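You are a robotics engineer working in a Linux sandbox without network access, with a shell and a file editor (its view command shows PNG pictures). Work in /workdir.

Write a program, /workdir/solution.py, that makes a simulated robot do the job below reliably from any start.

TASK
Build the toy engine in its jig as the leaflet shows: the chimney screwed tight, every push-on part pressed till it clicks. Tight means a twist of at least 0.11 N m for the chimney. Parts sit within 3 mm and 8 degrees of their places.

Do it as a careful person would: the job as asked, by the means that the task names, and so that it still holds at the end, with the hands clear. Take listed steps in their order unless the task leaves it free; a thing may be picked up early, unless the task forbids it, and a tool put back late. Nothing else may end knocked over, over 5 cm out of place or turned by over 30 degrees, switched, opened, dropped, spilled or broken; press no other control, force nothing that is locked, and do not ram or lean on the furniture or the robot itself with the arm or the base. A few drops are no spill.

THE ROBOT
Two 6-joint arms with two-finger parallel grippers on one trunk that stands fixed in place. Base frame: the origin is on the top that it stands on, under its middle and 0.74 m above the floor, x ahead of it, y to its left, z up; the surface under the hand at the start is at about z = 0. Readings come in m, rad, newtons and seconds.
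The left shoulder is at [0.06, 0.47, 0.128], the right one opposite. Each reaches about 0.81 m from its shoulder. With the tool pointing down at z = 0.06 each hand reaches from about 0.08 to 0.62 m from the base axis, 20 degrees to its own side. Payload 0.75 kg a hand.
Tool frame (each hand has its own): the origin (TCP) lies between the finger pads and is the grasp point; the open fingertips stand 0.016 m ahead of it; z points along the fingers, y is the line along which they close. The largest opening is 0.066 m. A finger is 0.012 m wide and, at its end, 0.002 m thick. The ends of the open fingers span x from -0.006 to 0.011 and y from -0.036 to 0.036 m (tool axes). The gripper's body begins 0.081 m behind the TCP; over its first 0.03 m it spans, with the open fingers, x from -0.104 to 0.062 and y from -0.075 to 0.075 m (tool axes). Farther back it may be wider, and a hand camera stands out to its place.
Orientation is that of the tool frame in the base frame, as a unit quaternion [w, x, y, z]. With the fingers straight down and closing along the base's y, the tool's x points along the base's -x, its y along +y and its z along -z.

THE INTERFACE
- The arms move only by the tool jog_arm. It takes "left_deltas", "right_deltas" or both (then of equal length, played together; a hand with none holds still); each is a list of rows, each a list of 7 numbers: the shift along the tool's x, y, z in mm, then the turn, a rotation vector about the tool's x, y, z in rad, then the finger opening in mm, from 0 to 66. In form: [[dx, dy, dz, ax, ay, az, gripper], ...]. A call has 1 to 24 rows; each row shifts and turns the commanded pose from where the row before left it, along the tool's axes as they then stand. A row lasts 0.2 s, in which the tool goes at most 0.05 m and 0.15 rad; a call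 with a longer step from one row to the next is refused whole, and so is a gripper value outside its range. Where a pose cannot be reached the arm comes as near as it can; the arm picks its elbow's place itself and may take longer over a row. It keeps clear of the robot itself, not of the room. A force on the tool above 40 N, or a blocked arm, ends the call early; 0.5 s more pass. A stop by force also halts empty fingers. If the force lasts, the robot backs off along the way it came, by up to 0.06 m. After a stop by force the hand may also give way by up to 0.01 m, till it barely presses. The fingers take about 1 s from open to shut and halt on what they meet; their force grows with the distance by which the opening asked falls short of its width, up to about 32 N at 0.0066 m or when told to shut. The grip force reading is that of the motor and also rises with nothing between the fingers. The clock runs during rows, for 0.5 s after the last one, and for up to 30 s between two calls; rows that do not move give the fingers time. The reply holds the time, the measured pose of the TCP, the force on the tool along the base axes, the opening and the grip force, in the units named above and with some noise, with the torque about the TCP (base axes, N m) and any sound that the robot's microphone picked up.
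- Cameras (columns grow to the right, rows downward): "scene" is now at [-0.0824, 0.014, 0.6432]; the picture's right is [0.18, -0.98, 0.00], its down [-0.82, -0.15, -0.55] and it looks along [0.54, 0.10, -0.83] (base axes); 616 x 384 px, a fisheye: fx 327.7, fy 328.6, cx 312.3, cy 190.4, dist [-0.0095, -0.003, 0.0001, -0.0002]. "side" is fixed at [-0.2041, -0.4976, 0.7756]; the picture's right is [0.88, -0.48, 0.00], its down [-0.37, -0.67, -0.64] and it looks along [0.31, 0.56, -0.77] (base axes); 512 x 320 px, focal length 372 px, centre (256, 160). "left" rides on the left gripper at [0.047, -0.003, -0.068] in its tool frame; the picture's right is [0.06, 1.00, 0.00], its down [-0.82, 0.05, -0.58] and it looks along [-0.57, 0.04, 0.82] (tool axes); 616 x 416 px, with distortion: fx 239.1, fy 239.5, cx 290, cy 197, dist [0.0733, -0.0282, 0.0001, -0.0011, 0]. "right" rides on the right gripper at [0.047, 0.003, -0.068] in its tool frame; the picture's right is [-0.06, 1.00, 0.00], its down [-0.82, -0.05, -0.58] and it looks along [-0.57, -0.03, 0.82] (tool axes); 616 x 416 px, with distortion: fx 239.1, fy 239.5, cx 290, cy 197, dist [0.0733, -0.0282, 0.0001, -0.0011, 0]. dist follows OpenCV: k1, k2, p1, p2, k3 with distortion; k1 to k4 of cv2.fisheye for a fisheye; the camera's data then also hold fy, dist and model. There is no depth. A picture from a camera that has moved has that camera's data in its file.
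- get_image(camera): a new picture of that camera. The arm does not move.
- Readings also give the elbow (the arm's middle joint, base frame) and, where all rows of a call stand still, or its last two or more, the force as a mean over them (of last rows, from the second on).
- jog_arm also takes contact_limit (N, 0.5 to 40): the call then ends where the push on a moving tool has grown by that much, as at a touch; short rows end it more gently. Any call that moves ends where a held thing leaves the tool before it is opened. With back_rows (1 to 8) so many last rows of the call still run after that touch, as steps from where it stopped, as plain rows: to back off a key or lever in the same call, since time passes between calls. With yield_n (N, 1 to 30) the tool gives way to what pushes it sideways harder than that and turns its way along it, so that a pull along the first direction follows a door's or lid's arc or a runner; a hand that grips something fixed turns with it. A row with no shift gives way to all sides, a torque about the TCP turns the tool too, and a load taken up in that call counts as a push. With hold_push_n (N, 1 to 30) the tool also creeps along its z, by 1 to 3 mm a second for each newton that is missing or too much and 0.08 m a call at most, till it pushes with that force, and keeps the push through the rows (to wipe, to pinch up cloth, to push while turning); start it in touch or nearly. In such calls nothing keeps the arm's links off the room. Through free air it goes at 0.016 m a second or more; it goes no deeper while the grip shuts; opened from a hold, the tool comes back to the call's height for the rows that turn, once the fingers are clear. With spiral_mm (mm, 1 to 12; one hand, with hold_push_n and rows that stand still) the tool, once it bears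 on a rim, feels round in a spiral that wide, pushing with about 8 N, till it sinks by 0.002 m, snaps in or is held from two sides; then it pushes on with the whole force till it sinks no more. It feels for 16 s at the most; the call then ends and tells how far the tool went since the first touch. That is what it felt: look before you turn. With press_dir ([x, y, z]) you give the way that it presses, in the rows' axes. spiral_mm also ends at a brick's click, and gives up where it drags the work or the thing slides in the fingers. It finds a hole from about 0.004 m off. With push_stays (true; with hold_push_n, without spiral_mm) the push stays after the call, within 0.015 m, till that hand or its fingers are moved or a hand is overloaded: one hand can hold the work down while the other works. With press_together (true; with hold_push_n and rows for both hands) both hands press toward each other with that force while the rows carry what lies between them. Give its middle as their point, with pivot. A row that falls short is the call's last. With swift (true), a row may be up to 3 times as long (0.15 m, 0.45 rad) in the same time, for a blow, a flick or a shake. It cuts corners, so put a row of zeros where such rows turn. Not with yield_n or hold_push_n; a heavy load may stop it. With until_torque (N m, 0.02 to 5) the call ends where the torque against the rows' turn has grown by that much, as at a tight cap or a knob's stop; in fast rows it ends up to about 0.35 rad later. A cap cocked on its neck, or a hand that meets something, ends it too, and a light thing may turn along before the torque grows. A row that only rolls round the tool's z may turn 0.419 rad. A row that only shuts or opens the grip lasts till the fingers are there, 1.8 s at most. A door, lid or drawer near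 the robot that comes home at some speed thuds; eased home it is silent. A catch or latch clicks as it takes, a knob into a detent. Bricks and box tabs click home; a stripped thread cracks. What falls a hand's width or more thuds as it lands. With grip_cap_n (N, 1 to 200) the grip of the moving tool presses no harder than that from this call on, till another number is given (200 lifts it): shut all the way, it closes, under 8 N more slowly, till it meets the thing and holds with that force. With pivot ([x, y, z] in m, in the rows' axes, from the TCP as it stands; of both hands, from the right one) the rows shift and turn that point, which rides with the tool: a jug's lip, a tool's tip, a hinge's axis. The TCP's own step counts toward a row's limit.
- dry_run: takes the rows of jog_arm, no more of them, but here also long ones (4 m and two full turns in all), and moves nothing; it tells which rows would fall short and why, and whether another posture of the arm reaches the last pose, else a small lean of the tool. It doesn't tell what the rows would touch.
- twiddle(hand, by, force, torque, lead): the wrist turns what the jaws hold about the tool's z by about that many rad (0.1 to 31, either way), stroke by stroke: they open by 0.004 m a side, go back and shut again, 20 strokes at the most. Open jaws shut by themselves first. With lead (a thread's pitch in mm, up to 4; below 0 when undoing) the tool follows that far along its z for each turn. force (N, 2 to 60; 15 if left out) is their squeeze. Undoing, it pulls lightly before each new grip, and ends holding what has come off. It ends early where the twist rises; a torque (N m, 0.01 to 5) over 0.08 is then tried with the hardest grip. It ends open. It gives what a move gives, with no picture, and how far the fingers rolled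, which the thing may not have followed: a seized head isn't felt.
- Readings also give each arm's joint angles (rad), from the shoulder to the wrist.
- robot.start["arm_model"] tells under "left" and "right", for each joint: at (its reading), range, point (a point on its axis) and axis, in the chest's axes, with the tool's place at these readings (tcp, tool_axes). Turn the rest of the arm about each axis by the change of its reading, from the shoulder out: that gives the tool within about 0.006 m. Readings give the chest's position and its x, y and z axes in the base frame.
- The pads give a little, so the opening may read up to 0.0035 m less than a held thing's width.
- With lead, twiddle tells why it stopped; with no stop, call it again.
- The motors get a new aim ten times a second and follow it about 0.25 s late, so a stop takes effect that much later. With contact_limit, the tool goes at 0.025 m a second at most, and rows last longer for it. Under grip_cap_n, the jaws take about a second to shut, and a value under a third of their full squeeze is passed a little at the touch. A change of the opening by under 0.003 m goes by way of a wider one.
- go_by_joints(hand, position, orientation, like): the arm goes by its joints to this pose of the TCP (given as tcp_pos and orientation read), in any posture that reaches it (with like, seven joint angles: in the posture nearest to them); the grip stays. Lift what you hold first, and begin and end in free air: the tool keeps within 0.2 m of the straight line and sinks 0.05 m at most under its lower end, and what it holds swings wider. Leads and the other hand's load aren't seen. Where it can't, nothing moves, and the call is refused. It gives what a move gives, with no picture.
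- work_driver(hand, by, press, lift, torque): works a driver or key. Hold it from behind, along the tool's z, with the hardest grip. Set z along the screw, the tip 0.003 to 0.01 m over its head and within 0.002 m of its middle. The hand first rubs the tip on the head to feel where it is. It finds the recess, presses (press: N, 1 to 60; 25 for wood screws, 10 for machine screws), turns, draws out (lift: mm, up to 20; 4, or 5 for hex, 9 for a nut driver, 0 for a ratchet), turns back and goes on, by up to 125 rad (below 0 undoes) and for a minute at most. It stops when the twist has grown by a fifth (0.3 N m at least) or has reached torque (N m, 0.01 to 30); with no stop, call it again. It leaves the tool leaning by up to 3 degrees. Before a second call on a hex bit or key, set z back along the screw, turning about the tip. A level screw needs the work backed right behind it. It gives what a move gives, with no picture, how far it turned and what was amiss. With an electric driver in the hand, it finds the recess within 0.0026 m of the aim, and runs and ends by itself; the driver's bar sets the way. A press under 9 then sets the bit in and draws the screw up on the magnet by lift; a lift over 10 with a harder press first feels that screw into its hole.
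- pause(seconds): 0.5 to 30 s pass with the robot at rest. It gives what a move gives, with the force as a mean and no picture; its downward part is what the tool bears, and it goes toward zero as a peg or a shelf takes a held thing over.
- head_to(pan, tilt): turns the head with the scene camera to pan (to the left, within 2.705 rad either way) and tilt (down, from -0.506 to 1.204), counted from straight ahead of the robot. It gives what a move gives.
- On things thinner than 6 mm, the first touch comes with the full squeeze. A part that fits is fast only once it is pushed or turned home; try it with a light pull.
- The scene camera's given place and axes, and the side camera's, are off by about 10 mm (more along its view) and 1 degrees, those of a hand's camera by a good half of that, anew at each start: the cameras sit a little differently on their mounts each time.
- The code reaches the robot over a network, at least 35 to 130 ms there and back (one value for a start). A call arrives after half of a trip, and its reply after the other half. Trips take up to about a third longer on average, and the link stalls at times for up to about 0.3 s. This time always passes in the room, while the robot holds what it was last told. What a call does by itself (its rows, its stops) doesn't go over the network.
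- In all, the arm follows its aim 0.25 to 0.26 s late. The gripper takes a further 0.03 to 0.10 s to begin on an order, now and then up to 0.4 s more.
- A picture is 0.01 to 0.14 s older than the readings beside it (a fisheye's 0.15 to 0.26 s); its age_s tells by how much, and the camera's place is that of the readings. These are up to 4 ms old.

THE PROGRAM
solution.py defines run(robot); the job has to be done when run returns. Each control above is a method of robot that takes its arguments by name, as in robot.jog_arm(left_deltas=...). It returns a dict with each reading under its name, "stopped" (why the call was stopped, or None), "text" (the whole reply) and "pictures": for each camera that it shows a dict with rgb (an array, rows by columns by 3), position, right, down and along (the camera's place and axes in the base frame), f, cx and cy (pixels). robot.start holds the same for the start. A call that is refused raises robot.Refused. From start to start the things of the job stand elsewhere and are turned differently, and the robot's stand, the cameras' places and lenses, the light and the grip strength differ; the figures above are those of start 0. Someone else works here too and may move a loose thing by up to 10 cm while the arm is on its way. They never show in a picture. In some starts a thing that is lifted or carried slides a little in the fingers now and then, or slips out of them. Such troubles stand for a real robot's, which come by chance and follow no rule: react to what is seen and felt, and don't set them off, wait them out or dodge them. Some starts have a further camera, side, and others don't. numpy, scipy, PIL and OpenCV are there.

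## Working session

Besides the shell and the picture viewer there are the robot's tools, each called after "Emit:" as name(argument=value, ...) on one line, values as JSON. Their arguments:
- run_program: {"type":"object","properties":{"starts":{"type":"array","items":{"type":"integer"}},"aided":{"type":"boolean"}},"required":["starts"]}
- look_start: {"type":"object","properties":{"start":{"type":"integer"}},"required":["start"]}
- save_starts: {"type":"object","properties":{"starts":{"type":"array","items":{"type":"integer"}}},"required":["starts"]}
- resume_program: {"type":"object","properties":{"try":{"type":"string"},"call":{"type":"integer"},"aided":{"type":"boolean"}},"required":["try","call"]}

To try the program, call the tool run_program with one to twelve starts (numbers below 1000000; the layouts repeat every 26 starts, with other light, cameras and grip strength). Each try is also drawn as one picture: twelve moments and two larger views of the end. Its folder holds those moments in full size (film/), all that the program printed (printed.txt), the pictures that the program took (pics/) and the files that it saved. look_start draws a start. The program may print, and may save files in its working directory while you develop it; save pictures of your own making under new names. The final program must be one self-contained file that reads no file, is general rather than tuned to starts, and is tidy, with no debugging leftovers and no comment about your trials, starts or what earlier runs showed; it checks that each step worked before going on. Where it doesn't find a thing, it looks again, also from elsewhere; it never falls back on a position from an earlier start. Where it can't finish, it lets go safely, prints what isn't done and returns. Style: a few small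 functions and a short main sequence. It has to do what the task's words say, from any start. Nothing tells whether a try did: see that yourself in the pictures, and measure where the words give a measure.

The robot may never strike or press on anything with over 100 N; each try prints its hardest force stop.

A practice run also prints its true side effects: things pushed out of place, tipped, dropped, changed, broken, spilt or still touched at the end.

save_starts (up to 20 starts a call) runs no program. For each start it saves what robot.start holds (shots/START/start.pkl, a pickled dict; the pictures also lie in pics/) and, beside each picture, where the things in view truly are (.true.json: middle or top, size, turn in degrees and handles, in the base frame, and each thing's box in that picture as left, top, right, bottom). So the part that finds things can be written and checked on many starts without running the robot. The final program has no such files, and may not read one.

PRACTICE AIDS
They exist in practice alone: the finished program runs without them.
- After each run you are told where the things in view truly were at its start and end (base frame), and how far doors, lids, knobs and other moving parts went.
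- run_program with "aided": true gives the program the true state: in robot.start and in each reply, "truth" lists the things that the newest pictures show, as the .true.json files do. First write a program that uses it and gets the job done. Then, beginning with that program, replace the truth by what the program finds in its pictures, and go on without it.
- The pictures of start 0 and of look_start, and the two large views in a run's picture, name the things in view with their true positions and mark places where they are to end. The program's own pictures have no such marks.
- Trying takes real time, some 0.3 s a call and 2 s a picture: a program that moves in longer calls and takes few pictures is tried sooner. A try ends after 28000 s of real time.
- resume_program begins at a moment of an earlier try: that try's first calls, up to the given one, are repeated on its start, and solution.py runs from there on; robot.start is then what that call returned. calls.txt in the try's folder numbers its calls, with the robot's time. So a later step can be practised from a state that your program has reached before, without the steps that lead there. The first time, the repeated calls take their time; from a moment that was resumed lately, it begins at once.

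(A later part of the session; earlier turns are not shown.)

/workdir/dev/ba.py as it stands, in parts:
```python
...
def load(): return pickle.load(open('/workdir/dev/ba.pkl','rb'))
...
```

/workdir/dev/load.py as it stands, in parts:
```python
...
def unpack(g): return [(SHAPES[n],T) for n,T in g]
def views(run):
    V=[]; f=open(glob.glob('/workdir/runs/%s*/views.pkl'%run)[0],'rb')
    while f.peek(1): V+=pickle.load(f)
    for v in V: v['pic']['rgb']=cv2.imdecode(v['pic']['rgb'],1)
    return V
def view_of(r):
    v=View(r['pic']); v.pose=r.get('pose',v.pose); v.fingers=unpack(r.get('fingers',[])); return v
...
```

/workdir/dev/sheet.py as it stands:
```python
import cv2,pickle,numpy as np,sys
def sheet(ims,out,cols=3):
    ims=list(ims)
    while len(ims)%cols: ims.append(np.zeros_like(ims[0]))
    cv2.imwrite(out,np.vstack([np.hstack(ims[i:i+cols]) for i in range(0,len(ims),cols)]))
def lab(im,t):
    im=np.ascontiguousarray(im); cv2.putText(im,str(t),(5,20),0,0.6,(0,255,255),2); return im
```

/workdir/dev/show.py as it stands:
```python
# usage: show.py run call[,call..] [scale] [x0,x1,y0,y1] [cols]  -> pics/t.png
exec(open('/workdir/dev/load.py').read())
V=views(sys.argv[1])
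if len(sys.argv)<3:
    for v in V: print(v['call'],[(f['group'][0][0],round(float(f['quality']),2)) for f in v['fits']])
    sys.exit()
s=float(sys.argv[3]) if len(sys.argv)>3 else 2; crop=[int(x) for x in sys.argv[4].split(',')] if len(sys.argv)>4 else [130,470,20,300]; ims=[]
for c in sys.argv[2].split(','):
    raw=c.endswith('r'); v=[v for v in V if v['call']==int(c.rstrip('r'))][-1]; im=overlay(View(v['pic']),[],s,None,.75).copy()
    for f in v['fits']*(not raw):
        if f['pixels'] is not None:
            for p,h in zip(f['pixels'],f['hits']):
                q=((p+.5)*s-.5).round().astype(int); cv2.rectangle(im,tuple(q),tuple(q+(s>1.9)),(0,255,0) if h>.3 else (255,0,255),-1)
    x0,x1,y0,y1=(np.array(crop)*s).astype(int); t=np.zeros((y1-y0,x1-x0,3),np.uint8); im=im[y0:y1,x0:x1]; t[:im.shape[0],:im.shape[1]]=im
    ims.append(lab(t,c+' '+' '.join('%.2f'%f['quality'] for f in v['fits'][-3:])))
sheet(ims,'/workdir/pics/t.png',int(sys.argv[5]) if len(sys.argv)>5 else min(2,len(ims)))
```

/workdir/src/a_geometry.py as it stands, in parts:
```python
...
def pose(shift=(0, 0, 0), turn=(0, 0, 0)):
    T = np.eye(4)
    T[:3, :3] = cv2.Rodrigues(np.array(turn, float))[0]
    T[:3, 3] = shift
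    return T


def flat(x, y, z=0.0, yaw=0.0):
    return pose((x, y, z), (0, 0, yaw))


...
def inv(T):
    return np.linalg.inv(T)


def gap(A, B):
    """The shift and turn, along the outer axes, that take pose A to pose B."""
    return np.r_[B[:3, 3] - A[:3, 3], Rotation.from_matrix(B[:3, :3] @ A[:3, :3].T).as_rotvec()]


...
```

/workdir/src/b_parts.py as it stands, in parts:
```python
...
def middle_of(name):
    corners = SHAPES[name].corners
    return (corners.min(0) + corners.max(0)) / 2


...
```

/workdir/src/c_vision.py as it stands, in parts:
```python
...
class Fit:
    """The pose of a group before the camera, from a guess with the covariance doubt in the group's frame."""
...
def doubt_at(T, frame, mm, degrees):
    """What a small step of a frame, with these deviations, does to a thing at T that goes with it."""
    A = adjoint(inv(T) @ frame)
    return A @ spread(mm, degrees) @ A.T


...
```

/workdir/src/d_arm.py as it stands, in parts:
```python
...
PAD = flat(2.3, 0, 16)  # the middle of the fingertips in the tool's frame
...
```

```bash
cd /workdir && grep -h " ease " runs/047_start1{31,32,36,49}/log.txt | cut -c1-200 | head -60
```

```text
[296] ease 1 [-0.1 -0.91 4.26] [-1.7 8.85 -0.12 -3.36 1.25 0.05] [2.1 6.19 6.12 1. 2.7 1.25] [ 1.42 0.65 1.12 -0.07 1.3 -0.18]
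[335] ease 2 [ 0.12 -0.73 2.81] [ 0.97 16.58 -2.14 -2.07 0.69 2.79] [1.85 7.47 5.29 2.47 1.69 1.71] [ 1.41 0.58 1.26 -0.1 1.42 -0.19]
[336] ease 3 [-0.25 0.85 2.88] [ 0.97 12.67 -2.14 -2.07 3.46 4.17] [1.85 8.12 5.29 2.47 1.25 1.48] [ 1.41 0.58 1.26 -0.1 1.42 -0.19]
[384] ease 1 [0.5 0.71 5.62] [ 0.82 10.46 14.57 -0.89 -2.68 -1.4 ] [1.34 5.5 5.42 2.22 2.46 2.03] [ 1.39 0.63 1.12 -0.03 1.35 -0.18]
[416] ease 1 [0.31 0.17 2.89] [-2.78 15.08 13.28 0.53 -1.85 -5.26] [1.83 5.5 6.17 2.16 2.2 2.47] [ 1.36 0.36 1.37 -0.03 1.39 -0.2 ]
[502] ease 1 [ 0.5 -0.88 -3.01] [ 0.68 12.99 17.41 2.35 -4.93 -1.24] [ 2.25 11.75 4.99 1.29 1.25 1.38] [ 1.35 0.34 1.46 -0.03 1.32 -0.42]
[599] ease 1 [-0.15 -0.23 -2.86] [ 2.43 8.39 3.84 0.2 -4.38 -12.67] [ 2.3 12.61 4.71 1.52 1.87 1.25] [ 1.37 0.46 1.27 -0.03 1.38 -0.2 ]
[670] ease 2 [ 0.02 -0.24 3.49] [ 3.49 17.51 -2.99 -0.77 3.95 -13.84] [1.74 9.33 3.64 2.75 1.25 1.25] [ 1.39 0.67 0.99 0.01 1.25 -0.18]
[671] ease 3 [-0.79 0.61 5.84] [ 2.49 12.89 -6.22 5.01 7.64 -14.96] [ 1.58 10.1 3.1 1.78 1.25 1.25] [ 1.39 0.67 0.98 0.03 1.26 -0.19]
[726] ease 2 [0.53 0.72 2.74] [-14.47 16.76 -7.23 18.32 -11.73 -42.65] [ 2.02 12.1 6.14 1.45 2.79 2.39] [ 0.83 -0.37 2.5 0.03 0.88 -0.43]
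[777] ease 1 [ 0.57 -1.27 -3. ] [ 1.17 18.72 0.08 0.5 -0.15 -13.34] [2.4 7.36 4.19 1.16 1.37 1.82] [ 1.38 0.62 0.97 -0. 1.44 -0.19]
[786] ease 3 [ 0.75 -0.6 3.42] [ 1.82 10.3 -1.14 -2.13 0.16 -16.2 ] [2.4 8.93 3.58 1.31 1.25 1.74] [ 1.38 0.62 1. -0. 1.4 -0.19]
[165] ease 1 [0.53 0.11 2.53] [ 0.52 13.32 15.69 -2.81 -5.05 -5.31] [ 1.75 11.86 5.66 1.7 1.78 2.53] [ 1.32 0.45 1.46 0.02 1.27 -0.26]
[206] ease 1 [ 0.92 -0.76 2.98] [ 3. 8.64 21.87 -4.43 -11.1 -4.62] [1.08 6.09 8.27 1.96 3.46 1.25] [ 1.33 0.61 1.21 0.03 1.37 -0.24]
[208] ease 3 [ 0.35 0.54 -2.5 ] [ 1.91 7.7 28.04 -4.7 -16.78 -4.62] [1.26 6.24 7.25 2. 2.51 1.25] [ 1.33 0.61 1.22 0.03 1.36 -0.24]
[323] ease 1 [-0.82 1.08 -2.58] [ -1.42 25.3 13.15 -2.82 -6.39 -10.76] [1.62 8.29 4.39 1.6 1.78 1.63] [ 1.32 0.46 1.43 0.02 1.32 -0.26]
[428] ease 1 [-0.49 0.67 4.46] [-2.77 5.31 13.51 0.4 -2.44 -8.17] [1.6 5.5 5.8 1. 3.01 1.32] [ 1.33 0.34 1.38 0.06 1.39 -0.14]
[478] ease 1 [-1.19 0.89 2.58] [-3.41 7.55 14.03 0.39 -1.36 -6.38] [ 1.6 10.42 6.69 1. 2.28 1.25] [ 1.33 0.32 1.46 0.05 1.35 -0.15]
[510] ease 1 [-0.56 -0.14 -3.69] [-1.69 1.95 12.03 2.19 -1.7 -1.98] [2.07 9.87 6.26 1.34 1.3 1.69] [ 1.32 0.33 1.48 0.06 1.32 -0.37]
[511] ease 2 [-0.56 -0.13 -3.68] [-1.69 6.26 12.03 2.49 -2.43 -2.92] [ 2.07 10.59 6.26 1.39 1.25 1.54] [ 1.33 0.33 1.48 0.05 1.32 -0.37]
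[542] ease 1 [-0.06 0.4 2.81] [-4.16 3.4 17.01 12.35 -6.48 0.87] [ 2.4 11.48 4.03 1.39 1.25 1.25] [ 1.33 0.32 1.48 0.05 1.32 -0.37]
[556] ease 1 [-0.27 1.41 5.28] [-2.9 5.21 11.38 11.76 -6.25 7.64] [ 2.4 12.61 4.24 1.63 1.43 1.64] [ 1.33 0.32 1.48 0.05 1.32 -0.37]
[576] ease 1 [0.24 0.12 7.01] [-6.65 12.61 15.9 17.4 -7.95 5.05] [ 2.25 11.37 4.36 1.23 1.25 1.59] [ 1.33 0.31 1.48 0.05 1.32 -0.37]
[577] ease 2 [0.32 0.92 4.51] [ -5.59 6.52 15.9 14.69 -10.76 7.02] [ 2.4 12.38 4.36 1.68 1.25 1.26] [ 1.33 0.32 1.49 0.05 1.31 -0.37]
[613] ease 1 [-0.18 -0.09 5.87] [ 0.2 10.59 -4.62 -2.79 5.21 -11.72] [2.35 9.8 3.85 1.14 2.77 1.25] [ 1.34 0.43 1.25 0.05 1.42 -0.14]
[614] ease 2 [-0.48 -0.3 2.69] [ 0.92 5.79 -2.25 -3.64 3.37 -8.11] [ 2.4 10.6 4.25 1.28 3.07 1.25] [ 1.34 0.44 1.25 0.05 1.42 -0.13]
[614] ease 3 [-0.48 -0.3 2.69] [ 0.92 5.79 -2.25 -3.64 3.37 -8.11] [ 2.4 10.6 4.25 1.28 3.07 1.25] [ 1.34 0.44 1.25 0.05 1.42 -0.13]
[614] ease 4 [-0.48 -0.3 2.69] [ 0.92 5.79 -2.25 -3.64 3.37 -8.11] [ 2.4 10.6 4.25 1.28 3.07 1.25] [ 1.34 0.44 1.25 0.05 1.42 -0.13]
[617] ease 1 [-0.2 -0.58 -2.68] [ 1.43 6.09 -3.37 -1.85 3.37 -7.11] [ 2.4 10.55 4.43 1. 3.07 1.42] [ 1.34 0.45 1.28 0.06 1.39 -0.14]
[697] ease 1 [ 0.62 -1.51 -2.79] [ -0.29 17.85 -3.85 3.05 10.34 -11.91] [ 2.03 11.89 8.28 1.33 3.27 1.42] [ 1.36 0.65 1.08 0.1 1.18 -0.12]
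[698] ease 2 [ 0.62 -1.51 -2.59] [ -1.88 16.84 2.98 5. 6.31 -12.89] [ 2.29 12.06 9.42 1.65 3.94 1.58] [ 1.36 0.65 1.08 0.1 1.18 -0.12]
[704] ease 2 [0.47 0.62 4.73] [ -1.25 6.73 3.27 3.05 5.76 -12.85] [ 2.38 13.74 5.91 1.63 1.57 1.33] [ 1.36 0.65 1.07 0.1 1.19 -0.12]
[762] ease 1 [-0.85 0.31 -3.58] [ -0.79 6.14 -16.38 10.87 11.82 -20.63] [ 2.4 14.4 3. 1.64 2.53 1.25] [0.98 0.33 1.79 0.06 0.91 0. ]
[792] ease 1 [-0.89 0.9 -5.72] [ -0.14 28.4 -12.29 -1.87 7.83 -13.5 ] [2.4 7.95 9.17 1.24 3.77 1.44] [ 1.37 0.71 0.83 0.05 1.59 -0.11]
[206] ease 2 [-0.05 -1.01 2.61] [ 1.64 12.1 15.23 0.63 -4.75 -8.38] [ 1.34 12.02 6.06 1. 1.25 1.25] [ 1.37 0.58 1.18 -0. 1.35 -0.21]
[312] ease 1 [ 2.28 -2.08 4.06] [-13.89 7.81 -1.25 4.9 -0.39 -26.9 ] [ 2.34 13.34 3.78 1.32 1.77 1.31] [ 0.52 -0.33 2.57 -0.01 0.87 -0.38]
[353] ease 1 [ 0.97 -2.14 -2.66] [ 0.11 12.54 12.67 -1.96 -8.16 -1.59] [ 1.5 10.52 6.41 2.39 2.71 2.64] [1.57 0.07 2.04 0.04 1.03 0.34]
[471] ease 1 [-0.71 -0.18 5.54] [ 2.22 20.35 16.49 2.09 -8.54 1.92] [1.35 9.66 5.32 1. 1.41 1.92] [ 1.32 0.31 1.47 0.05 1.34 -0.46]
[472] ease 2 [ 1.08 -0.62 3.94] [ 0.44 14. 17.87 2.09 -10. -2.01] [ 1.05 10.72 5.55 1. 1.25 1.26] [ 1.32 0.31 1.48 0.05 1.34 -0.46]
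[515] ease 1 [ 0.97 -0.19 5.76] [ 1.42 22.41 11.22 9.16 -9.52 2.46] [1.25 9.6 4.66 1.49 1.6 1.25] [ 1.32 0.31 1.48 0.04 1.34 -0.45]
[516] ease 2 [0.56 0. 4.56] [ 1.42 15.52 14.23 7.36 -11.96 3.78] [ 1.25 10.75 4.16 1.79 1.25 1.47] [ 1.32 0.31 1.48 0.04 1.33 -0.45]
[530] ease 1 [0.15 0.77 3.63] [ 0.6 15.53 11.67 10.67 -9.24 10.33] [ 1.25 11.81 4.42 1.95 1.42 1.66] [ 1.32 0.31 1.48 0.05 1.33 -0.45]
[743] ease 3 [-0.52 -0.74 -3.31] [ 2.64 8.67 -0.13 2.57 3.86 -18.08] [ 1.21 10.31 6.2 1.02 1.45 1.69] [ 1.35 0.6 1.12 0.07 1.32 -0.22]
[773] ease 1 [ 0.08 -0.59 6.2 ] [ 4.17 10.66 0.3 -1.13 4.26 -10.82] [0.85 8.27 6.57 1.54 1.82 1.35] [ 1.35 0.59 0.99 0.07 1.46 -0.21]
[774] ease 2 [0.36 0.2 3.61] [ 3.54 6.21 1.15 -0.35 2.39 -13.66] [0.95 9.02 6.43 1.67 1.5 1.25] [ 1.35 0.59 1. 0.07 1.44 -0.22]
[782] ease 3 [0.92 0.98 3.12] [ 2.16 2.13 -6.63 -1.39 8.25 -16.37] [1.18 9.86 5.39 1.77 1.25 1.25] [ 1.35 0.6 1.02 0.07 1.41 -0.22]
[206] ease 1 [-0.19 1.1 -5. ] [ 2.88 -0.53 19.62 -4.92 -11.38 -5.92] [1.68 7.64 6.13 2.48 2.29 2.72] [ 1.34 0.61 1.21 0.03 1.37 -0.18]
[207] ease 2 [ 0.96 -0.15 -5.02] [ 2.64 5.45 19.62 -7.11 -14.03 -4.76] [1.72 8.64 6.13 2.12 1.84 2.53] [ 1.34 0.61 1.21 0.03 1.36 -0.18]
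[237] ease 1 [-1.06 0.13 -3.1 ] [ 1.2 8.94 21.59 -4.85 -12.09 -3.37] [ 1.63 10.21 5.79 1.16 1.5 2.31] [ 1.34 0.6 1.18 0.02 1.4 -0.17]
[355] ease 1 [ 0.05 -0.1 3.76] [ -0.69 4.72 21.76 -7.88 -16.23 -5.73] [1.39 7.74 3. 1.25 1.25 1.78] [ 1.32 0.44 1.47 0.03 1.25 -0.2 ]
[394] ease 1 [0.02 0.08 2.96] [-0.53 27.56 11.56 -3.97 -3.29 -3.98] [1.24 6.72 4.95 1.66 2.36 1.49] [ 1.39 0.49 1.33 -0.01 1.09 -0.27]
[394] ease 2 [0.02 0.08 2.96] [-0.53 27.56 11.56 -3.97 -3.29 -3.98] [1.24 6.72 4.95 1.66 2.36 1.49] [ 1.39 0.49 1.33 -0.01 1.09 -0.27]
[394] ease 3 [0.02 0.08 2.96] [-0.53 27.56 11.56 -3.97 -3.29 -3.98] [1.24 6.72 4.95 1.66 2.36 1.49] [ 1.39 0.49 1.33 -0.01 1.09 -0.27]
[394] ease 4 [0.02 0.08 2.96] [-0.53 27.56 11.56 -3.97 -3.29 -3.98] [1.24 6.72 4.95 1.66 2.36 1.49] [ 1.39 0.49 1.33 -0.01 1.09 -0.27]
[411] ease 1 [-1.22 -0.24 -4.94] [ 1.51 25.54 9.03 -2.17 -0.83 -3.16] [1.34 5.5 5.37 1.02 2.76 1.6 ] [ 1.39 0.51 1.37 -0.02 1.05 -0.27]
[415] ease 1 [0.68 0.09 3.95] [ 0.29 20.86 11.6 -1.24 -0.85 -5.64] [1.5 6.32 4.91 1.18 2.39 1.89] [ 1.39 0.5 1.37 -0.02 1.04 -0.27]
[416] ease 2 [0.71 0.59 4.02] [-0.78 15.94 11.6 0.01 -3.55 -7.07] [1.67 7.13 4.91 1.39 1.94 2.13] [ 1.39 0.5 1.37 -0.02 1.04 -0.27]
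[527] ease 1 [-0.08 -0.33 3.89] [ 1.65 21.51 12.63 -0.77 -4.68 2.99] [ 2.13 10.11 3.81 1.12 1.29 1.72] [ 1.37 0.32 1.47 -0.06 1.29 -0.49]
[528] ease 2 [-0.5 1.39 3.96] [ 1.65 16.47 12.63 0.94 -8.25 2.58] [ 2.13 10.95 3.81 1. 1.25 1.65] [ 1.37 0.32 1.46 -0.05 1.29 -0.49]
[529] ease 3 [-0.76 0.3 3.04] [ 1.65 12.1 12.63 3.13 -9.11 2.14] [ 2.13 11.67 3.81 1.36 1.39 1.72] [ 1.37 0.33 1.47 -0.05 1.29 -0.49]
```

```bash
cd /workdir && python dev/show.py 047_start149 613,618r,618,628,647,652r,652,662 4 240,380,130,260 4
```

```text
(no output)
```

View /workdir/pics/t.png

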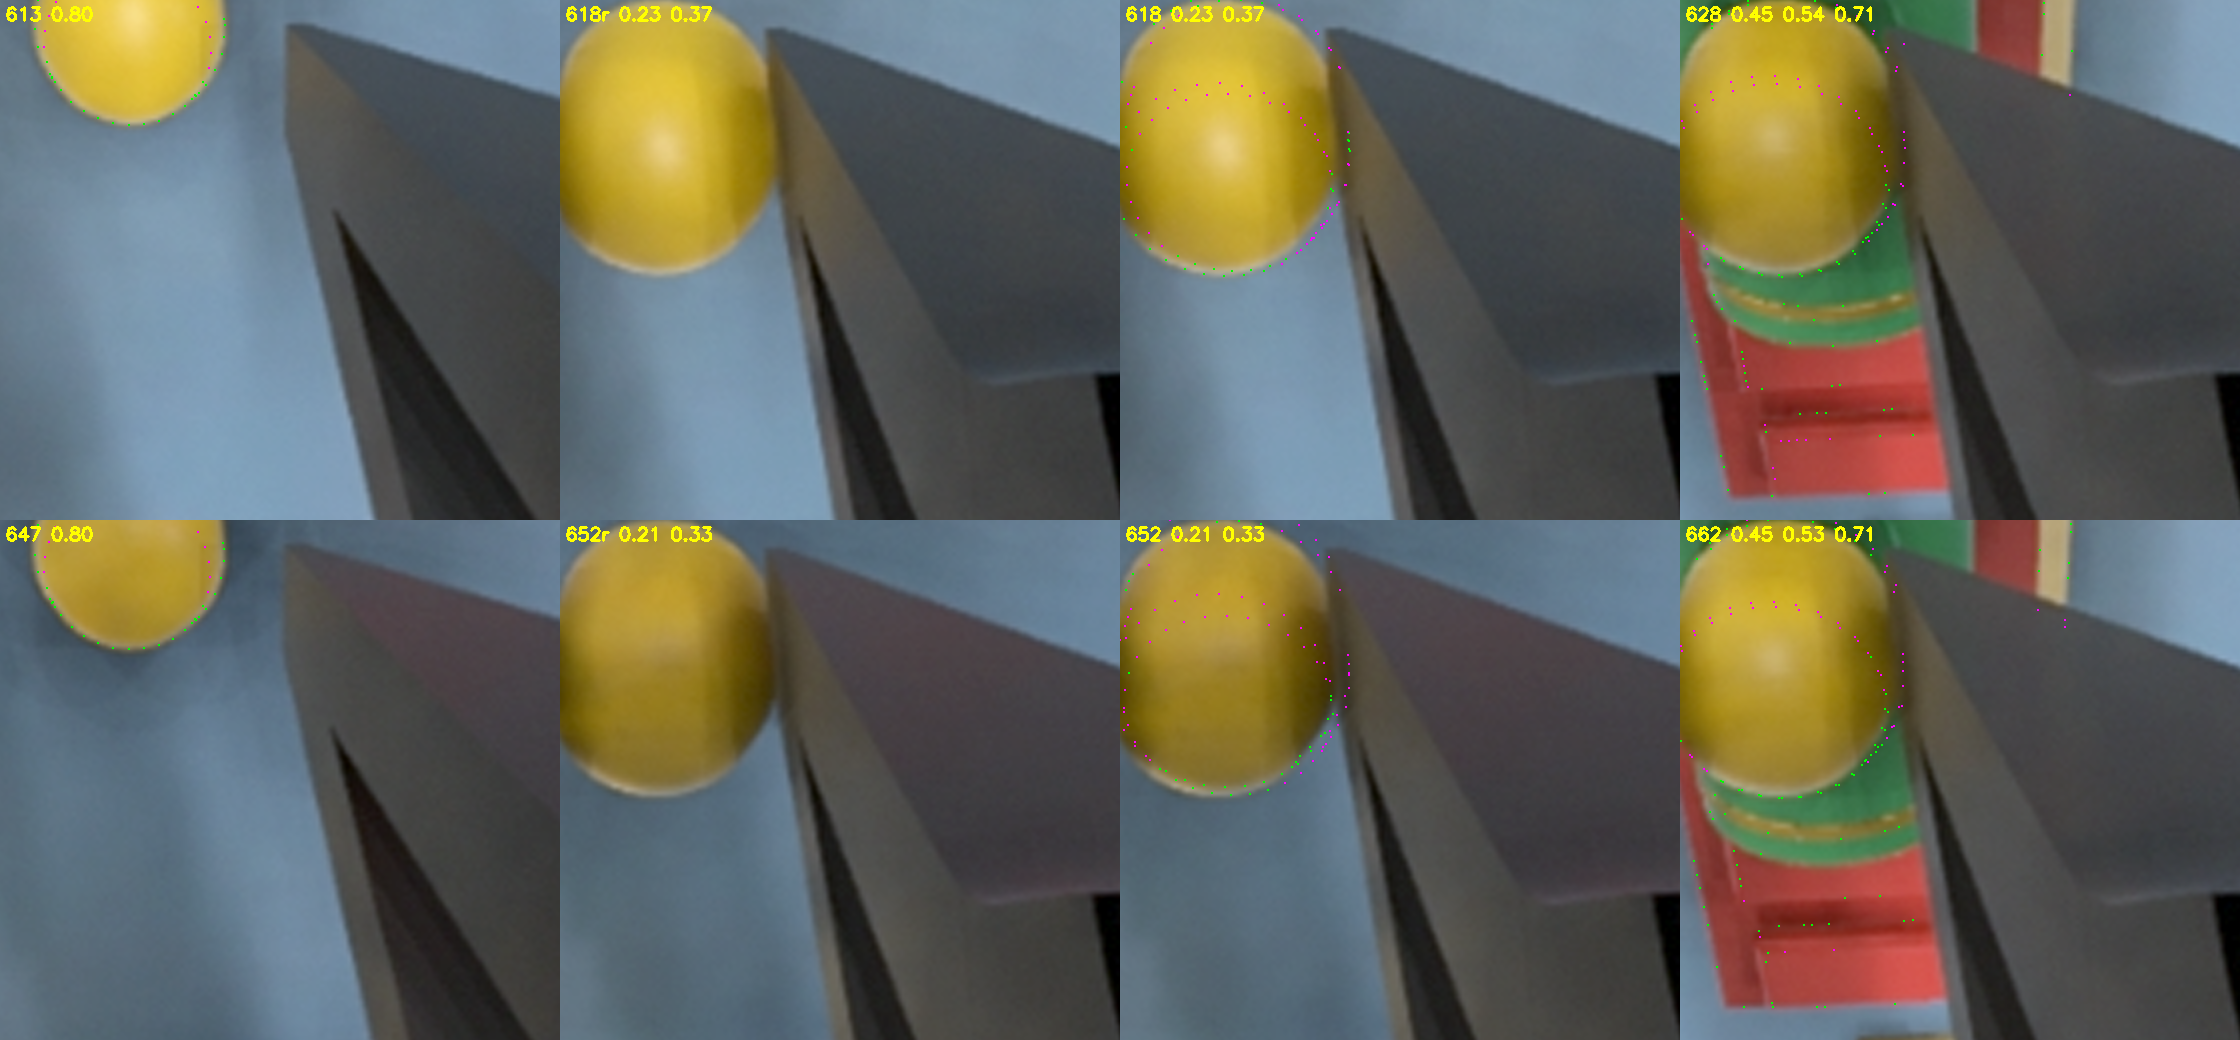

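```bash
cd /workdir && cat dev/wt.py | head -30; grep -h learnt runs/047_start1{49,31,32,36}/log.txt runs/045_start1{30,33,35,51}/log.txt | cut -c1-200; cat > dev/hy.py <<'E'
# first held fit after each grip: refit with other lateral doubts
exec(open('/workdir/dev/load.py').read())
import re
for run in sys.argv[1:]:
    log=open(glob.glob('/workdir/runs/%s*/log.txt'%run)[0]).read()
    calls=[int(m) for m in re.findall(r'gripped.*\n\[(\d+)\] held',log)]
    V={v['call']:v for v in views(run)}
    print(run)
    for c in calls:
        v=V[c]; f=v['fits'][0]; view=view_of(v); g=unpack(f['group']); name=f['group'][0][0]
        mountinv=v['fingers'][0][1]; gapy=inv(v['fingers'][1][1])@v['fingers'][0][1]
        toolc=mountinv@flat(0,-gapy[1,3]/2)   # tool in camera
        held=inv(toolc)@f['guess']; out=[]
        for y in (0.4,1.2):
            fit=Fit(view,g,f['guess'],doubt_at(held,PAD,(1.5,y,1.5),(0.4,2.25,0.4)),unpack(f['others']))
            d=gap(held@flat(*middle_of(name)),inv(toolc)@fit.pose@flat(*middle_of(name)))
            out.append('%.2f x%5.1f y%5.1f z%5.1f'%(fit.quality,*d[:3]))
        print('  %-16s'%name,' | '.join(out))
E
python dev/hy.py 047_start149 047_start131 045_start133
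```

```text
exec(open('/workdir/dev/load.py').read())
import multiprocessing as mp
name=sys.argv[1]; C=[]
if not os.path.exists('/tmp/wt_%s.pkl'%name):
  for run in sorted(glob.glob('/workdir/runs/03[6]_*')+glob.glob('/workdir/runs/04[4-9]_*')):
    run=run.split('/')[-1]; L=open('/workdir/runs/%s/log.txt'%run).read().split('\n'); held={int(l[1:].split(']')[0]) for l in L if '] held' in l}; grips=[int(l[1:].split(']')[0]) for l in L if '] gripped' in l]
    guess=None; prev=0
    for v in views(run):
        if v['call'] in held and v['fits'][0]['group'][0][0]==name:
            if any(prev<g<v['call'] for g in grips): guess=v['fits'][0]['guess']; n=0
            n+=1
            if n<=4: C.append((run,v['call'],{**v,'fits':v['fits'][:1]},guess))
        prev=v['call']
  pickle.dump(C,open('/tmp/wt_%s.pkl'%name,'wb'))
C=pickle.load(open('/tmp/wt_%s.pkl'%name,'rb'))
def one(m):
    SHAPES[name]=Shape(eval(m)); o=[]
    for run,call,v,guess in C:
        V=view_of(v); f=v['fits'][0]
        c=pose(middle_of(name)); fit=Fit(V,alone(name),guess,doubt_at(np.eye(4),c,(4,.4,4),(.4,6,.4)),unpack(f['others']))
        d=carry(fit.pose,middle_of(name))-carry(guess,middle_of(name)); ray=unit(carry(guess,middle_of(name)))
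        o.append((fit.quality,d@ray,six(inv(guess)@fit.pose)[4]))
    o=np.array(o); return m,np.percentile(o,[5,25,50,75,95],axis=0).T
print(len(C))
with mp.Pool(2) as p:
    for m,o in p.imap(one,sys.argv[2:]): print(m[:90],'\n   q',o[0],'ray',o[1],'pitch',o[2],flush=True)
[32] learnt [178.08 21.52 0.5 0.01 0.04 -89.25] [-0.04 0.34 -0.37 -1.73 -1.81 -2.45] [ 4.1 -0.38 1.75 0.29 0.41 0.5 ]
[58] learnt [166.73 19.87 0.34 0.01 0.07 -90.79] [-2.25 0.02 0.38 3.2 2.59 2.35] [ 7.05 0.84 9.96 -0.78 0.25 0.24]
[32] learnt [146.71 14.25 0.14 -0.02 0.04 -91.26] [-0.17 0.01 0.13 3.86 2.48 0.44] [ 0.08 2.74 0.99 0.12 -0.34 -0.43]
[58] learnt [161.33 20.24 0.02 -0.01 0.05 -89.6 ] [-0.54 -0.27 0.62 1.58 0.97 -1.15] [ 0.07 1.09 -14.91 -0.09 0.45 0.47]
[32] learnt [177.43 22.13 0.4 0.03 0.01 -89.78] [ 0.04 0.15 -0.39 -1.32 -2.38 0.64] [ 4.19 6.26 11.96 0.35 0.21 -0.23]
[58] learnt [167.93 18.23 0.65 0.02 -0. -90.93] [ 0.31 0.25 -0.14 -3.14 0.88 -4.34] [ 0.29 5.54 1.42 0.12 0.32 -0.07]
[32] learnt [162.58 18.49 0.24 -0.07 0.05 -90.42] [ 0.01 0.49 0.07 0.49 0.28 -0.25] [-2.4 0.81 2.12 0.09 0.2 -0.42]
[58] learnt [164.6 18.2 0.66 -0.11 0.05 -90.06] [ 0.71 0.48 0.04 -2.68 0.01 0.61] [ 0.46 4.8 10.76 -0.37 0.14 0.14]
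[32] learnt [153.5 13.69 0.1 0.06 0.01 -91.08] [-0.06 -0.41 0.05 3.86 0.55 1.9 ] [ 1.87 1.63 1.95 -0.3 0.08 -0.1 ]
[58] learnt [163.04 18.58 0.34 0.06 -0.09 -90.18] [-0.87 -0.8 0.51 1.46 1.55 -1.85] [-0.94 -0.64 -5.32 -0.15 0.35 -0.17]
[32] learnt [157.55 18.32 0.27 0.04 0.04 -90.38] [-0.1 -0.23 -0.15 0.84 2.13 2.29] [-1.13 3.47 -0.05 0.05 0.44 0.45]
[58] learnt [163.3 19.56 0.65 -0.01 -0. -89.67] [ 0.77 -0.21 0.25 -1.74 -0.19 -0.8 ] [ 6.03 1.21 -0.65 -0.45 0.01 -0.08]
[32] learnt [172.9 19.19 0.32 0.01 0.03 -89.88] [ 0.07 -0.04 -0.08 -0.24 -2. -0.78] [-1.74 3.59 7.93 0.08 -0.09 0.29]
[58] learnt [168.35 18.85 0.61 -0.03 0.01 -90.57] [-1. -0.06 0.06 0.25 1.46 2.61] [ 1.4 -1.27 0.44 -0.61 0.09 0.07]
[32] learnt [175. 24.21 0.39 0. 0.04 -89.13] [ 0.07 0.29 -0.22 -3.11 -0.6 -2.83] [ 1.44 -0.02 -3.74 -0.2 0.25 0.03]
[58] learnt [165.47 21.42 0.67 -0.02 -0.02 -90.41] [-0.48 -0.35 0.04 0.57 0.67 -1.03] [-2.35 2.28 -5.26 -0.06 0.36 0.63]
047_start149
  chassis          0.63 x  0.3 y -0.2 z -0.2 | 0.63 x  0.3 y -0.2 z -0.2
  geared wheelset  0.56 x  0.2 y -0.1 z -0.5 | 0.56 x  0.2 y -0.2 z -0.5
  wheelset         0.74 x -0.3 y -0.2 z -0.6 | 0.74 x -0.3 y -0.2 z -0.6
  wheelset         0.72 x -0.3 y -0.2 z -1.1 | 0.72 x -0.3 y -0.2 z -1.1
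  wheelset         0.73 x -0.0 y -0.2 z -1.0 | 0.73 x -0.0 y -0.2 z -1.0
  motor            0.68 x  0.4 y -0.2 z -0.1 | 0.68 x  0.4 y -0.2 z -0.1
  weight           0.47 x -1.2 y -0.1 z -0.1 | 0.50 x -1.5 y -0.5 z  0.3
  cell             0.71 x  0.2 y -0.1 z -0.2 | 0.71 x  0.2 y -0.1 z -0.2
  footplate        0.75 x -0.3 y -1.0 z  0.6 | 0.75 x -0.3 y -1.1 z  0.6
  boiler           0.56 x  0.2 y -1.1 z -0.3 | 0.58 x  0.3 y -1.2 z -0.4
  chimney          0.38 x  0.7 y -0.4 z -0.8 | 0.58 x  0.4 y -1.2 z -0.1
  dome             0.23 x -0.4 y -0.0 z -0.4 | 0.75 x -0.3 y -1.2 z -1.0
  dome             0.21 x -0.2 y -0.0 z -0.2 | 0.74 x  0.0 y -1.3 z -0.8
  dome             0.23 x  0.3 y -0.0 z  0.0 | 0.75 x  0.5 y -1.2 z  0.1
  dome             0.23 x -0.4 y -0.0 z -0.3 | 0.75 x -0.1 y -1.2 z -0.8
  dome             0.24 x -0.3 y -0.1 z -0.2 | 0.73 x -0.2 y -1.2 z -0.7
  dome             0.22 x -0.3 y -0.0 z -0.2 | 0.68 x -0.1 y -1.2 z -0.6
  dome             0.23 x  0.0 y -0.0 z -0.0 | 0.75 x  0.2 y -1.2 z -0.4
  dome             0.22 x -0.3 y -0.0 z -0.3 | 0.67 x -0.2 y -1.2 z -0.8
047_start131
  chassis          0.59 x -0.2 y  0.2 z -1.0 | 0.59 x -0.2 y  0.2 z -1.0
  geared wheelset  0.58 x -0.1 y  0.2 z -0.9 | 0.58 x -0.1 y  0.2 z -0.9
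  wheelset         0.72 x -0.0 y  0.2 z -0.3 | 0.72 x -0.0 y  0.2 z -0.3
  wheelset         0.68 x  0.2 y  0.2 z -1.4 | 0.68 x  0.2 y  0.2 z -1.4
  motor            0.62 x -0.3 y  0.2 z -0.0 | 0.62 x -0.3 y  0.3 z -0.0
  weight           0.47 x -1.0 y  0.2 z  1.0 | 0.45 x -0.8 y  0.4 z  0.7
  cell             0.73 x -0.2 y  0.3 z -0.9 | 0.73 x -0.2 y  0.4 z -0.9
  footplate        0.82 x -0.4 y -0.3 z -0.5 | 0.82 x -0.4 y -0.3 z -0.5
  boiler           0.66 x -0.1 y -0.1 z -0.9 | 0.66 x -0.1 y -0.2 z -0.8
  chimney          0.64 x  0.4 y -0.3 z  0.8 | 0.64 x  0.4 y -0.4 z  0.8
  dome             0.74 x -0.4 y -0.2 z -0.2 | 0.76 x -0.4 y -0.4 z -0.2
  headlamp         0.67 x -0.8 y -0.1 z -0.0 | 0.72 x -0.8 y -0.4 z -0.1
  bunker           0.80 x -0.1 y -0.4 z -0.2 | 0.79 x -0.1 y -0.5 z -0.2
  bunker           0.80 x -0.0 y -0.4 z -0.8 | 0.80 x -0.0 y -0.4 z -0.8
  cab              0.75 x -0.5 y -0.4 z -0.9 | 0.75 x -0.5 y -0.5 z -0.9
  roof             0.88 x  0.1 y -0.4 z -0.3 | 0.88 x  0.1 y -0.5 z -0.3
045_start133
  chassis          0.67 x  0.1 y  0.3 z -0.2 | 0.68 x  0.1 y  0.3 z -0.2
  geared wheelset  0.56 x  0.1 y  0.3 z -0.8 | 0.56 x  0.1 y  0.3 z -0.8
  wheelset         0.80 x  0.3 y  0.2 z -0.8 | 0.80 x  0.3 y  0.2 z -0.8
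  wheelset         0.73 x  0.7 y  0.3 z -0.2 | 0.73 x  0.7 y  0.3 z -0.2
  motor            0.64 x  0.2 y  0.2 z -0.8 | 0.63 x  0.2 y  0.2 z -0.9
  weight           0.52 x -0.2 y  0.4 z -0.1 | 0.52 x -0.2 y  0.5 z -0.1
  cell             0.70 x -0.3 y  0.2 z -1.7 | 0.69 x -0.4 y  0.3 z -1.6
  footplate        0.76 x -0.7 y -0.6 z  0.2 | 0.76 x -0.7 y -0.6 z  0.2
  boiler           0.60 x  0.5 y -0.5 z -1.0 | 0.61 x  0.5 y -0.7 z -1.0
  chimney          0.58 x  0.1 y -0.4 z -0.9 | 0.57 x -0.1 y -0.6 z -0.8
  dome             0.59 x -0.3 y -0.2 z -0.5 | 0.76 x -0.1 y -0.6 z -0.8
  dome             0.60 x  0.1 y -0.2 z  0.1 | 0.71 x -0.1 y -0.5 z -0.1
  headlamp         0.58 x -0.4 y -0.1 z -0.7 | 0.64 x -0.5 y -0.7 z -0.6
  bunker           0.80 x -0.0 y -0.6 z  0.1 | 0.80 x -0.0 y -0.6 z  0.1
  cab              0.68 x -0.3 y -0.6 z -0.8 | 0.68 x -0.3 y -0.6 z -0.8
  roof             0.88 x -1.0 y -0.5 z  0.2 | 0.88 x -0.9 y -0.6 z  0.1
```

```bash
cd /workdir && grep -v " ease \| held \| engine " runs/047_start146/log.txt | cut -c1-260 | head -120
```

```text
[4] large 0.22 [ 79.89 24.61 0. 0. 0. -89.84]
[4] arrow [0.03 0.15]
[6] anchor 0.6 [-0.56 0.19 22.71 -0.17 -0.16 0.03]
[6] large 0.17 [390.71 465.04 0. 0. 0. 90.39]
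[8] anchor 0.58 [-0.04 2.14 23.63 -0.18 -0.7 0.43]
[8] large 0.16 [393.34 558.23 0. 0. 0. 90.14]
[10] anchor 0.61 [-3.42 -2.57 20.91 0.16 0.32 0.13]
[10] large 0.4 [391.41 369.19 0. 0. 0. 90.44]
[12] anchor 0.6 [-1.02 1.23 23.88 -0.07 -0.11 0.22]
[12] large 0.31 [ 105.95 -216.95 0. 0. 0. 90.39]
[15] jig [270, 0, 0] 0.76
[18] jig [250, 30, 8] 0.72
[21] jig [250, -30, 8] 0.77
[24] jig [280, 0, 25] 0.73
[27] jig [220, 0, -18] 0.77
[30] jig [220, 0, 0] 0.77
[33] jig [220, 0, 0] 0.71
[36] jig [170, 0, 0] 0.76
[36] learnt [75.13 29.59 0.37 0.02 -0.05 90.08] [-0.02 -0.16 0.17 -0.1 2.94 -0.94] [ 0.6 -2.9 -1.91 0.08 -0.25 0.14]
[41] jig [270, 0, 0] 0.68
[44] jig [250, 30, 8] 0.63
[47] jig [250, -30, 8] 0.68
[50] jig [280, 0, 25] 0.66
[53] jig [220, 0, -18] 0.69
[56] jig [220, 0, 0] 0.7
[59] jig [220, 0, 0] 0.65
[62] jig [170, 0, 0] 0.7
[62] learnt [82.29 30.04 0.5 -0.02 -0.06 90.97] [ 1.16 -0.07 0.19 -1.29 -1.4 1.72] [-6.44 3.72 -2.69 -0.11 -0.03 -0.28]
[66] anchor 0.61 [-3.26 -0.32 24.53 0.03 -0.49 -0.47]
[66] elbow room 325.0
[66] elbow room 35.0
[68] anchor 0.61 [-3.21 -0.32 24.53 0.03 -0.49 -0.47]
[68] large 0.13 [ 406.36 -348.85 0. 0. 0. 90.76]
[70] anchor 0.58 [-1.04 -0.13 24.71 -0.11 -1.01 -0.29]
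[70] large 0.12 [389.15 544.04 0. 0. 0. 91.19]
[72] anchor 0.61 [-6.14 -2.42 20.85 0.21 -0.2 -0.51]
[72] large 0.32 [390.47 365.55 0. 0. 0. 91.16]
[74] anchor 0.6 [-2.85 -1.89 24.29 -0.14 -0.47 -0.17]
[74] large 0.31 [ 110.72 -211.36 0. 0. 0. 90.36]
[76] anchor 0.6 [-3.11 -1.86 24.58 -0.15 -0.48 -0.18]
[76] survey chassis 0.25 [ 187.15 -222.3 0. 0. 0. 90.62]
[76] survey footplate 0.47 [239.32 157.65 0. 0. 0. 86.34]
[76] survey boiler 0.31 [153.34 205.69 0. 0. 0. 74.78]
[76] survey cab 0.33 [222.67 367.93 0. 0. 0. 77.24]
[76] survey roof 0.66 [-67.56 158.26 0. 0. 0. 65.47]
[76] survey bunker 0.3 [-97.51 321.95 0. 0. 0. 72.75]
[76] survey motor 0.28 [-69.78 -87.79 -0.1 0. 0. 87.51]
[76] survey cell 0.25 [ 19.2 -331.33 0. 0. 0. 105.71]
[76] survey weight 0.51 [ 51.2 -199.59 0. 0. 0. 172.85]
[76] survey chimney 0.43 [ 75.09 242.84 0.02 0. 0. 48.16]
[76] survey dome 0.57 [ 25.82 175.49 0.02 0. 0. 81.7 ]
[76] survey headlamp 0.41 [-109.86 264.41 0.02 0. 0. 96.16]
[76] CHECKPOINT before chassis real 189 cpu 43 sim 109
[77] grasp -10.21 True 40 [-3.7 0. 20. 0. -0. 0. ] [ [ 292., -440., 144.] ,  [ 327., -266., 117.] ,  [ 187., -226., 90.] ,  [ 187., -226., 90.] ]
[79] explain 0.21 [( 0.23 ,  [-0., -2., 0., 0., 0., 1.]  , ( 0.08 ,  [-44., -3., 0., 0., 0., 1.]  , ( 0.05 ,  [ 61., -2., 0., -0., -0., -179.]  ]
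[79] see chassis 0.6 700 [ 0.15 0.01 -0.57 -0.01 -0.02 -0.01]
[83] see chassis 0.58 700 [ 0.16 0.07 -0. 0.01 0.08 0.04]
[89] gripped 39.1 [ 0.02 -0.25 0.19]
[92] way [ [ 190., -226., 120.] ,  [157., -99., 120.] ,  [125., 27., 120.] ,  [125., 27., 76.] ]
[98] TROUBLE chassis something is in the way [ 82.77 28.27 72.64 -127.62 125.56 0.93] 39.1
[101] spot 6.26 [204.48 -97.9 0.56 -0.02 -0.06 90.97] True
[112] grasp 24.99 True 40 [-3.7 0. 20. 0. -0. 0. ] [ [ 205., -101., 75.] ,  [ 205., -101., 82.] ,  [ 205., -102., 90.] ,  [ 205., -102., 90.] ]
[114] explain 0.27 [( 0.29 ,  [ 0., -0., 0., 0., 0., 0.]  , ( 0.1 ,  [-44., -0., 0., 0., 0., 0.]  , ( 0.1 ,  [42., 0., 0., 0., 0., 0.]  ]
[114] see chassis 0.59 700 [ 0.12 0.01 -0.51 0.01 0. 0. ]
[118] see chassis 0.56 700 [ 0.02 0.35 0.11 -0.02 0.02 0.09]
[121] gripped 39.4 [ 0.08 0.14 -0.29]
[124] way [ [ 203., -103., 95.] ,  [164., -38., 95.] ,  [125., 27., 95.] ,  [125., 27., 74.] ]
[136] hold 3.1
[141] entry [-1.79 -0.14 7.78 -0.02 0.56 -0.02]
[142] down 7.5 [-0.87 -0.17 7.93 -0.17 0.24 -0.01]
[143] down 5 [-0.81 -0.32 5.76 -0.09 -0. -0. ]
[144] push 4 [-0.76 0. 3.19 -0.08 -0.17 0.01] [0.0, 5.3, 2.34]
[145] push 8 [-0.71 -0.28 1.01 -0.07 -0.33 0.02] [0.41, 6.95, 5.4]
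[147] relaxed [-0.68 0.03 0.76 -0.11 -0.07 -0.02]
[153] SEAT chassis 0.48 [-0.44 0.17 -0.19 0.15 -0.21 -0.07]
[153] CHECKPOINT before geared wheelset real 359 cpu 61 sim 236
[154] grasp 24.41 True 57 [ 2.3 0. 6. 0. -0. 0. ] [ [82., 25., 95.] ,  [111., 25., 98.] ,  [ 111., -209., 102.] ,  [ 111., -209., 102.] ]
[156] see geared wheelset 0.47 200 [ 1.72 0.3 -0.29 -0.02 0. 0.52]
[160] see geared wheelset 0.41 256 [ 0.05 0.36 -0.1 -0. 0. 0.1 ]
[163] gripped 55.6 [ 0.58 0.39 -0.33]
[166] way [ [ 109., -209., 95.] ,  [ 117., -108., 95.] ,  [125., -7., 95.] ,  [125., -7., 89.] ]
[179] hold 8.11
[179] entry [-0.56 0.27 31.68 0.36 0.28 0.13]
[180] down 28.5 [-0.22 -0.11 28.52 0.05 -0.06 -0.01]
[181] down 26 [-0.51 -0.21 27.32 -0.03 -0.14 0.16]
[182] down 19 [-0.01 -0.06 20.53 -0.02 -0.14 0.01]
[183] down 12 [-0.1 -0.12 14.04 -0. -0.3 0.04]
[184] down 5 [-0.11 -0.31 13.14 0.08 -0.38 0.04]
[185] push 4 [-2.77 -0.85 12.13 -0.02 0.35 0.04] [0.25, 0.69, 0.22]
[186] push 8 [-2.87 -0.84 11.83 -0.02 0.35 0.04] [0.33, 6.8, 4.55]
[187] push 12 [-2.75 -0.84 11.83 -0.01 0.18 0.04] [0.68, 10.61, 5.85]
[188] push 16 [-2.75 -0.84 11.73 -0.01 0.18 0.04] [0.69, 10.27, 5.31]
[189] push 20 [-2.75 -0.94 11.73 -0.01 0.18 0.04] [0.9, 9.99, 5.14]
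[191] relaxed [-0.42 -1.02 21.67 0.03 -0.71 0.02]
[194] TROUBLE geared wheelset something is in the way [ 82.53 -7.04 73.86 -128.12 125.89 0.56] 55.6
[197] spot 6.49 [204.46 -97.91 19.46 -0.02 -0.06 90.97] True
[208] grasp 24.99 True 57 [ 2.3 0. 6. 0. -0. 0. ] [ [204., -97., 77.] ,  [204., -96., 86.] ,  [204., -96., 95.] ,  [204., -96., 95.] ]
[210] see geared wheelset 0.68 199 [ 1.9 0.19 -1.04 -0.02 -0. 0.08]
[214] see geared wheelset 0.67 260 [ 0.35 0.4 -0.05 0.02 0. -0.07]
[217] gripped 55.7 [ 0.43 -0.19 0.06]
[220] way [ [203., -95., 75.] ,  [164., -51., 82.] ,  [125., -7., 89.] ,  [125., -7., 89.] ]
[230] hold 8.06
[231] entry [ 0.55 -0.06 31.1 0.04 0.02 0.24]
[232] down 28.5 [ 0.45 -0.13 29. 0.05 0.02 -0.08]
[233] down 26 [-1.17 -0.02 25.8 0.05 0.18 -0.07]
[234] down 19 [-0.16 -0.18 19.41 0.06 0.18 -0.21]
[235] down 12 [-0.35 -0.04 13.71 0.07 0.02 -0.19]
[236]  >> jog_arm ["right hand out of reach, approached as far as the arm can: row 2 (row 2: the arm would meet the robot's body; short by 0.003 m and 0.0 rad "]
[237] TROUBLE geared wheelset out of reach [ 85.46 -12.58 50.07 128.13 -124.03 0.99] 55.7
[240] spot 6.56 [204.46 -97.91 19.46 -0.02 -0.06 90.97] True
[251] grasp 24.99 True 57 [ 2.3 0. 6. 0. -0. 0. ] [ [205., -95., 77.] ,  [205., -95., 86.] ,  [204., -96., 95.] ,  [204., -96., 95.] ]
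[253] see geared wheelset 0.7 199 [ 0.55 0.19 -1.06 -0.02 -0. 0.14]
[256] see geared wheelset 0.67 259 [ 0.37 0.05 -0.06 0.03 0. 0.09]
[260] gripped 55.8 [-0.5 -0.42 0.96]
[263] way [ [203., -95., 95.] ,  [164., -51., 95.] ,  [125., -7., 95.] ,  [125., -7., 91.] ]
[275] hold 7.98
[276] entry [-0.04 0.25 31.79 -0.27 -0.32 -0.04]
[277] down 28.5 [ 0.01 1.27 29.05 0.13 -0.07 -0.12]
[278] down 26 [-0.22 0.85 26.25 0.13 0.1 -0.04]
[279] down 19 [ 0.38 0.44 19.27 0.14 -0.06 -0.01]
```

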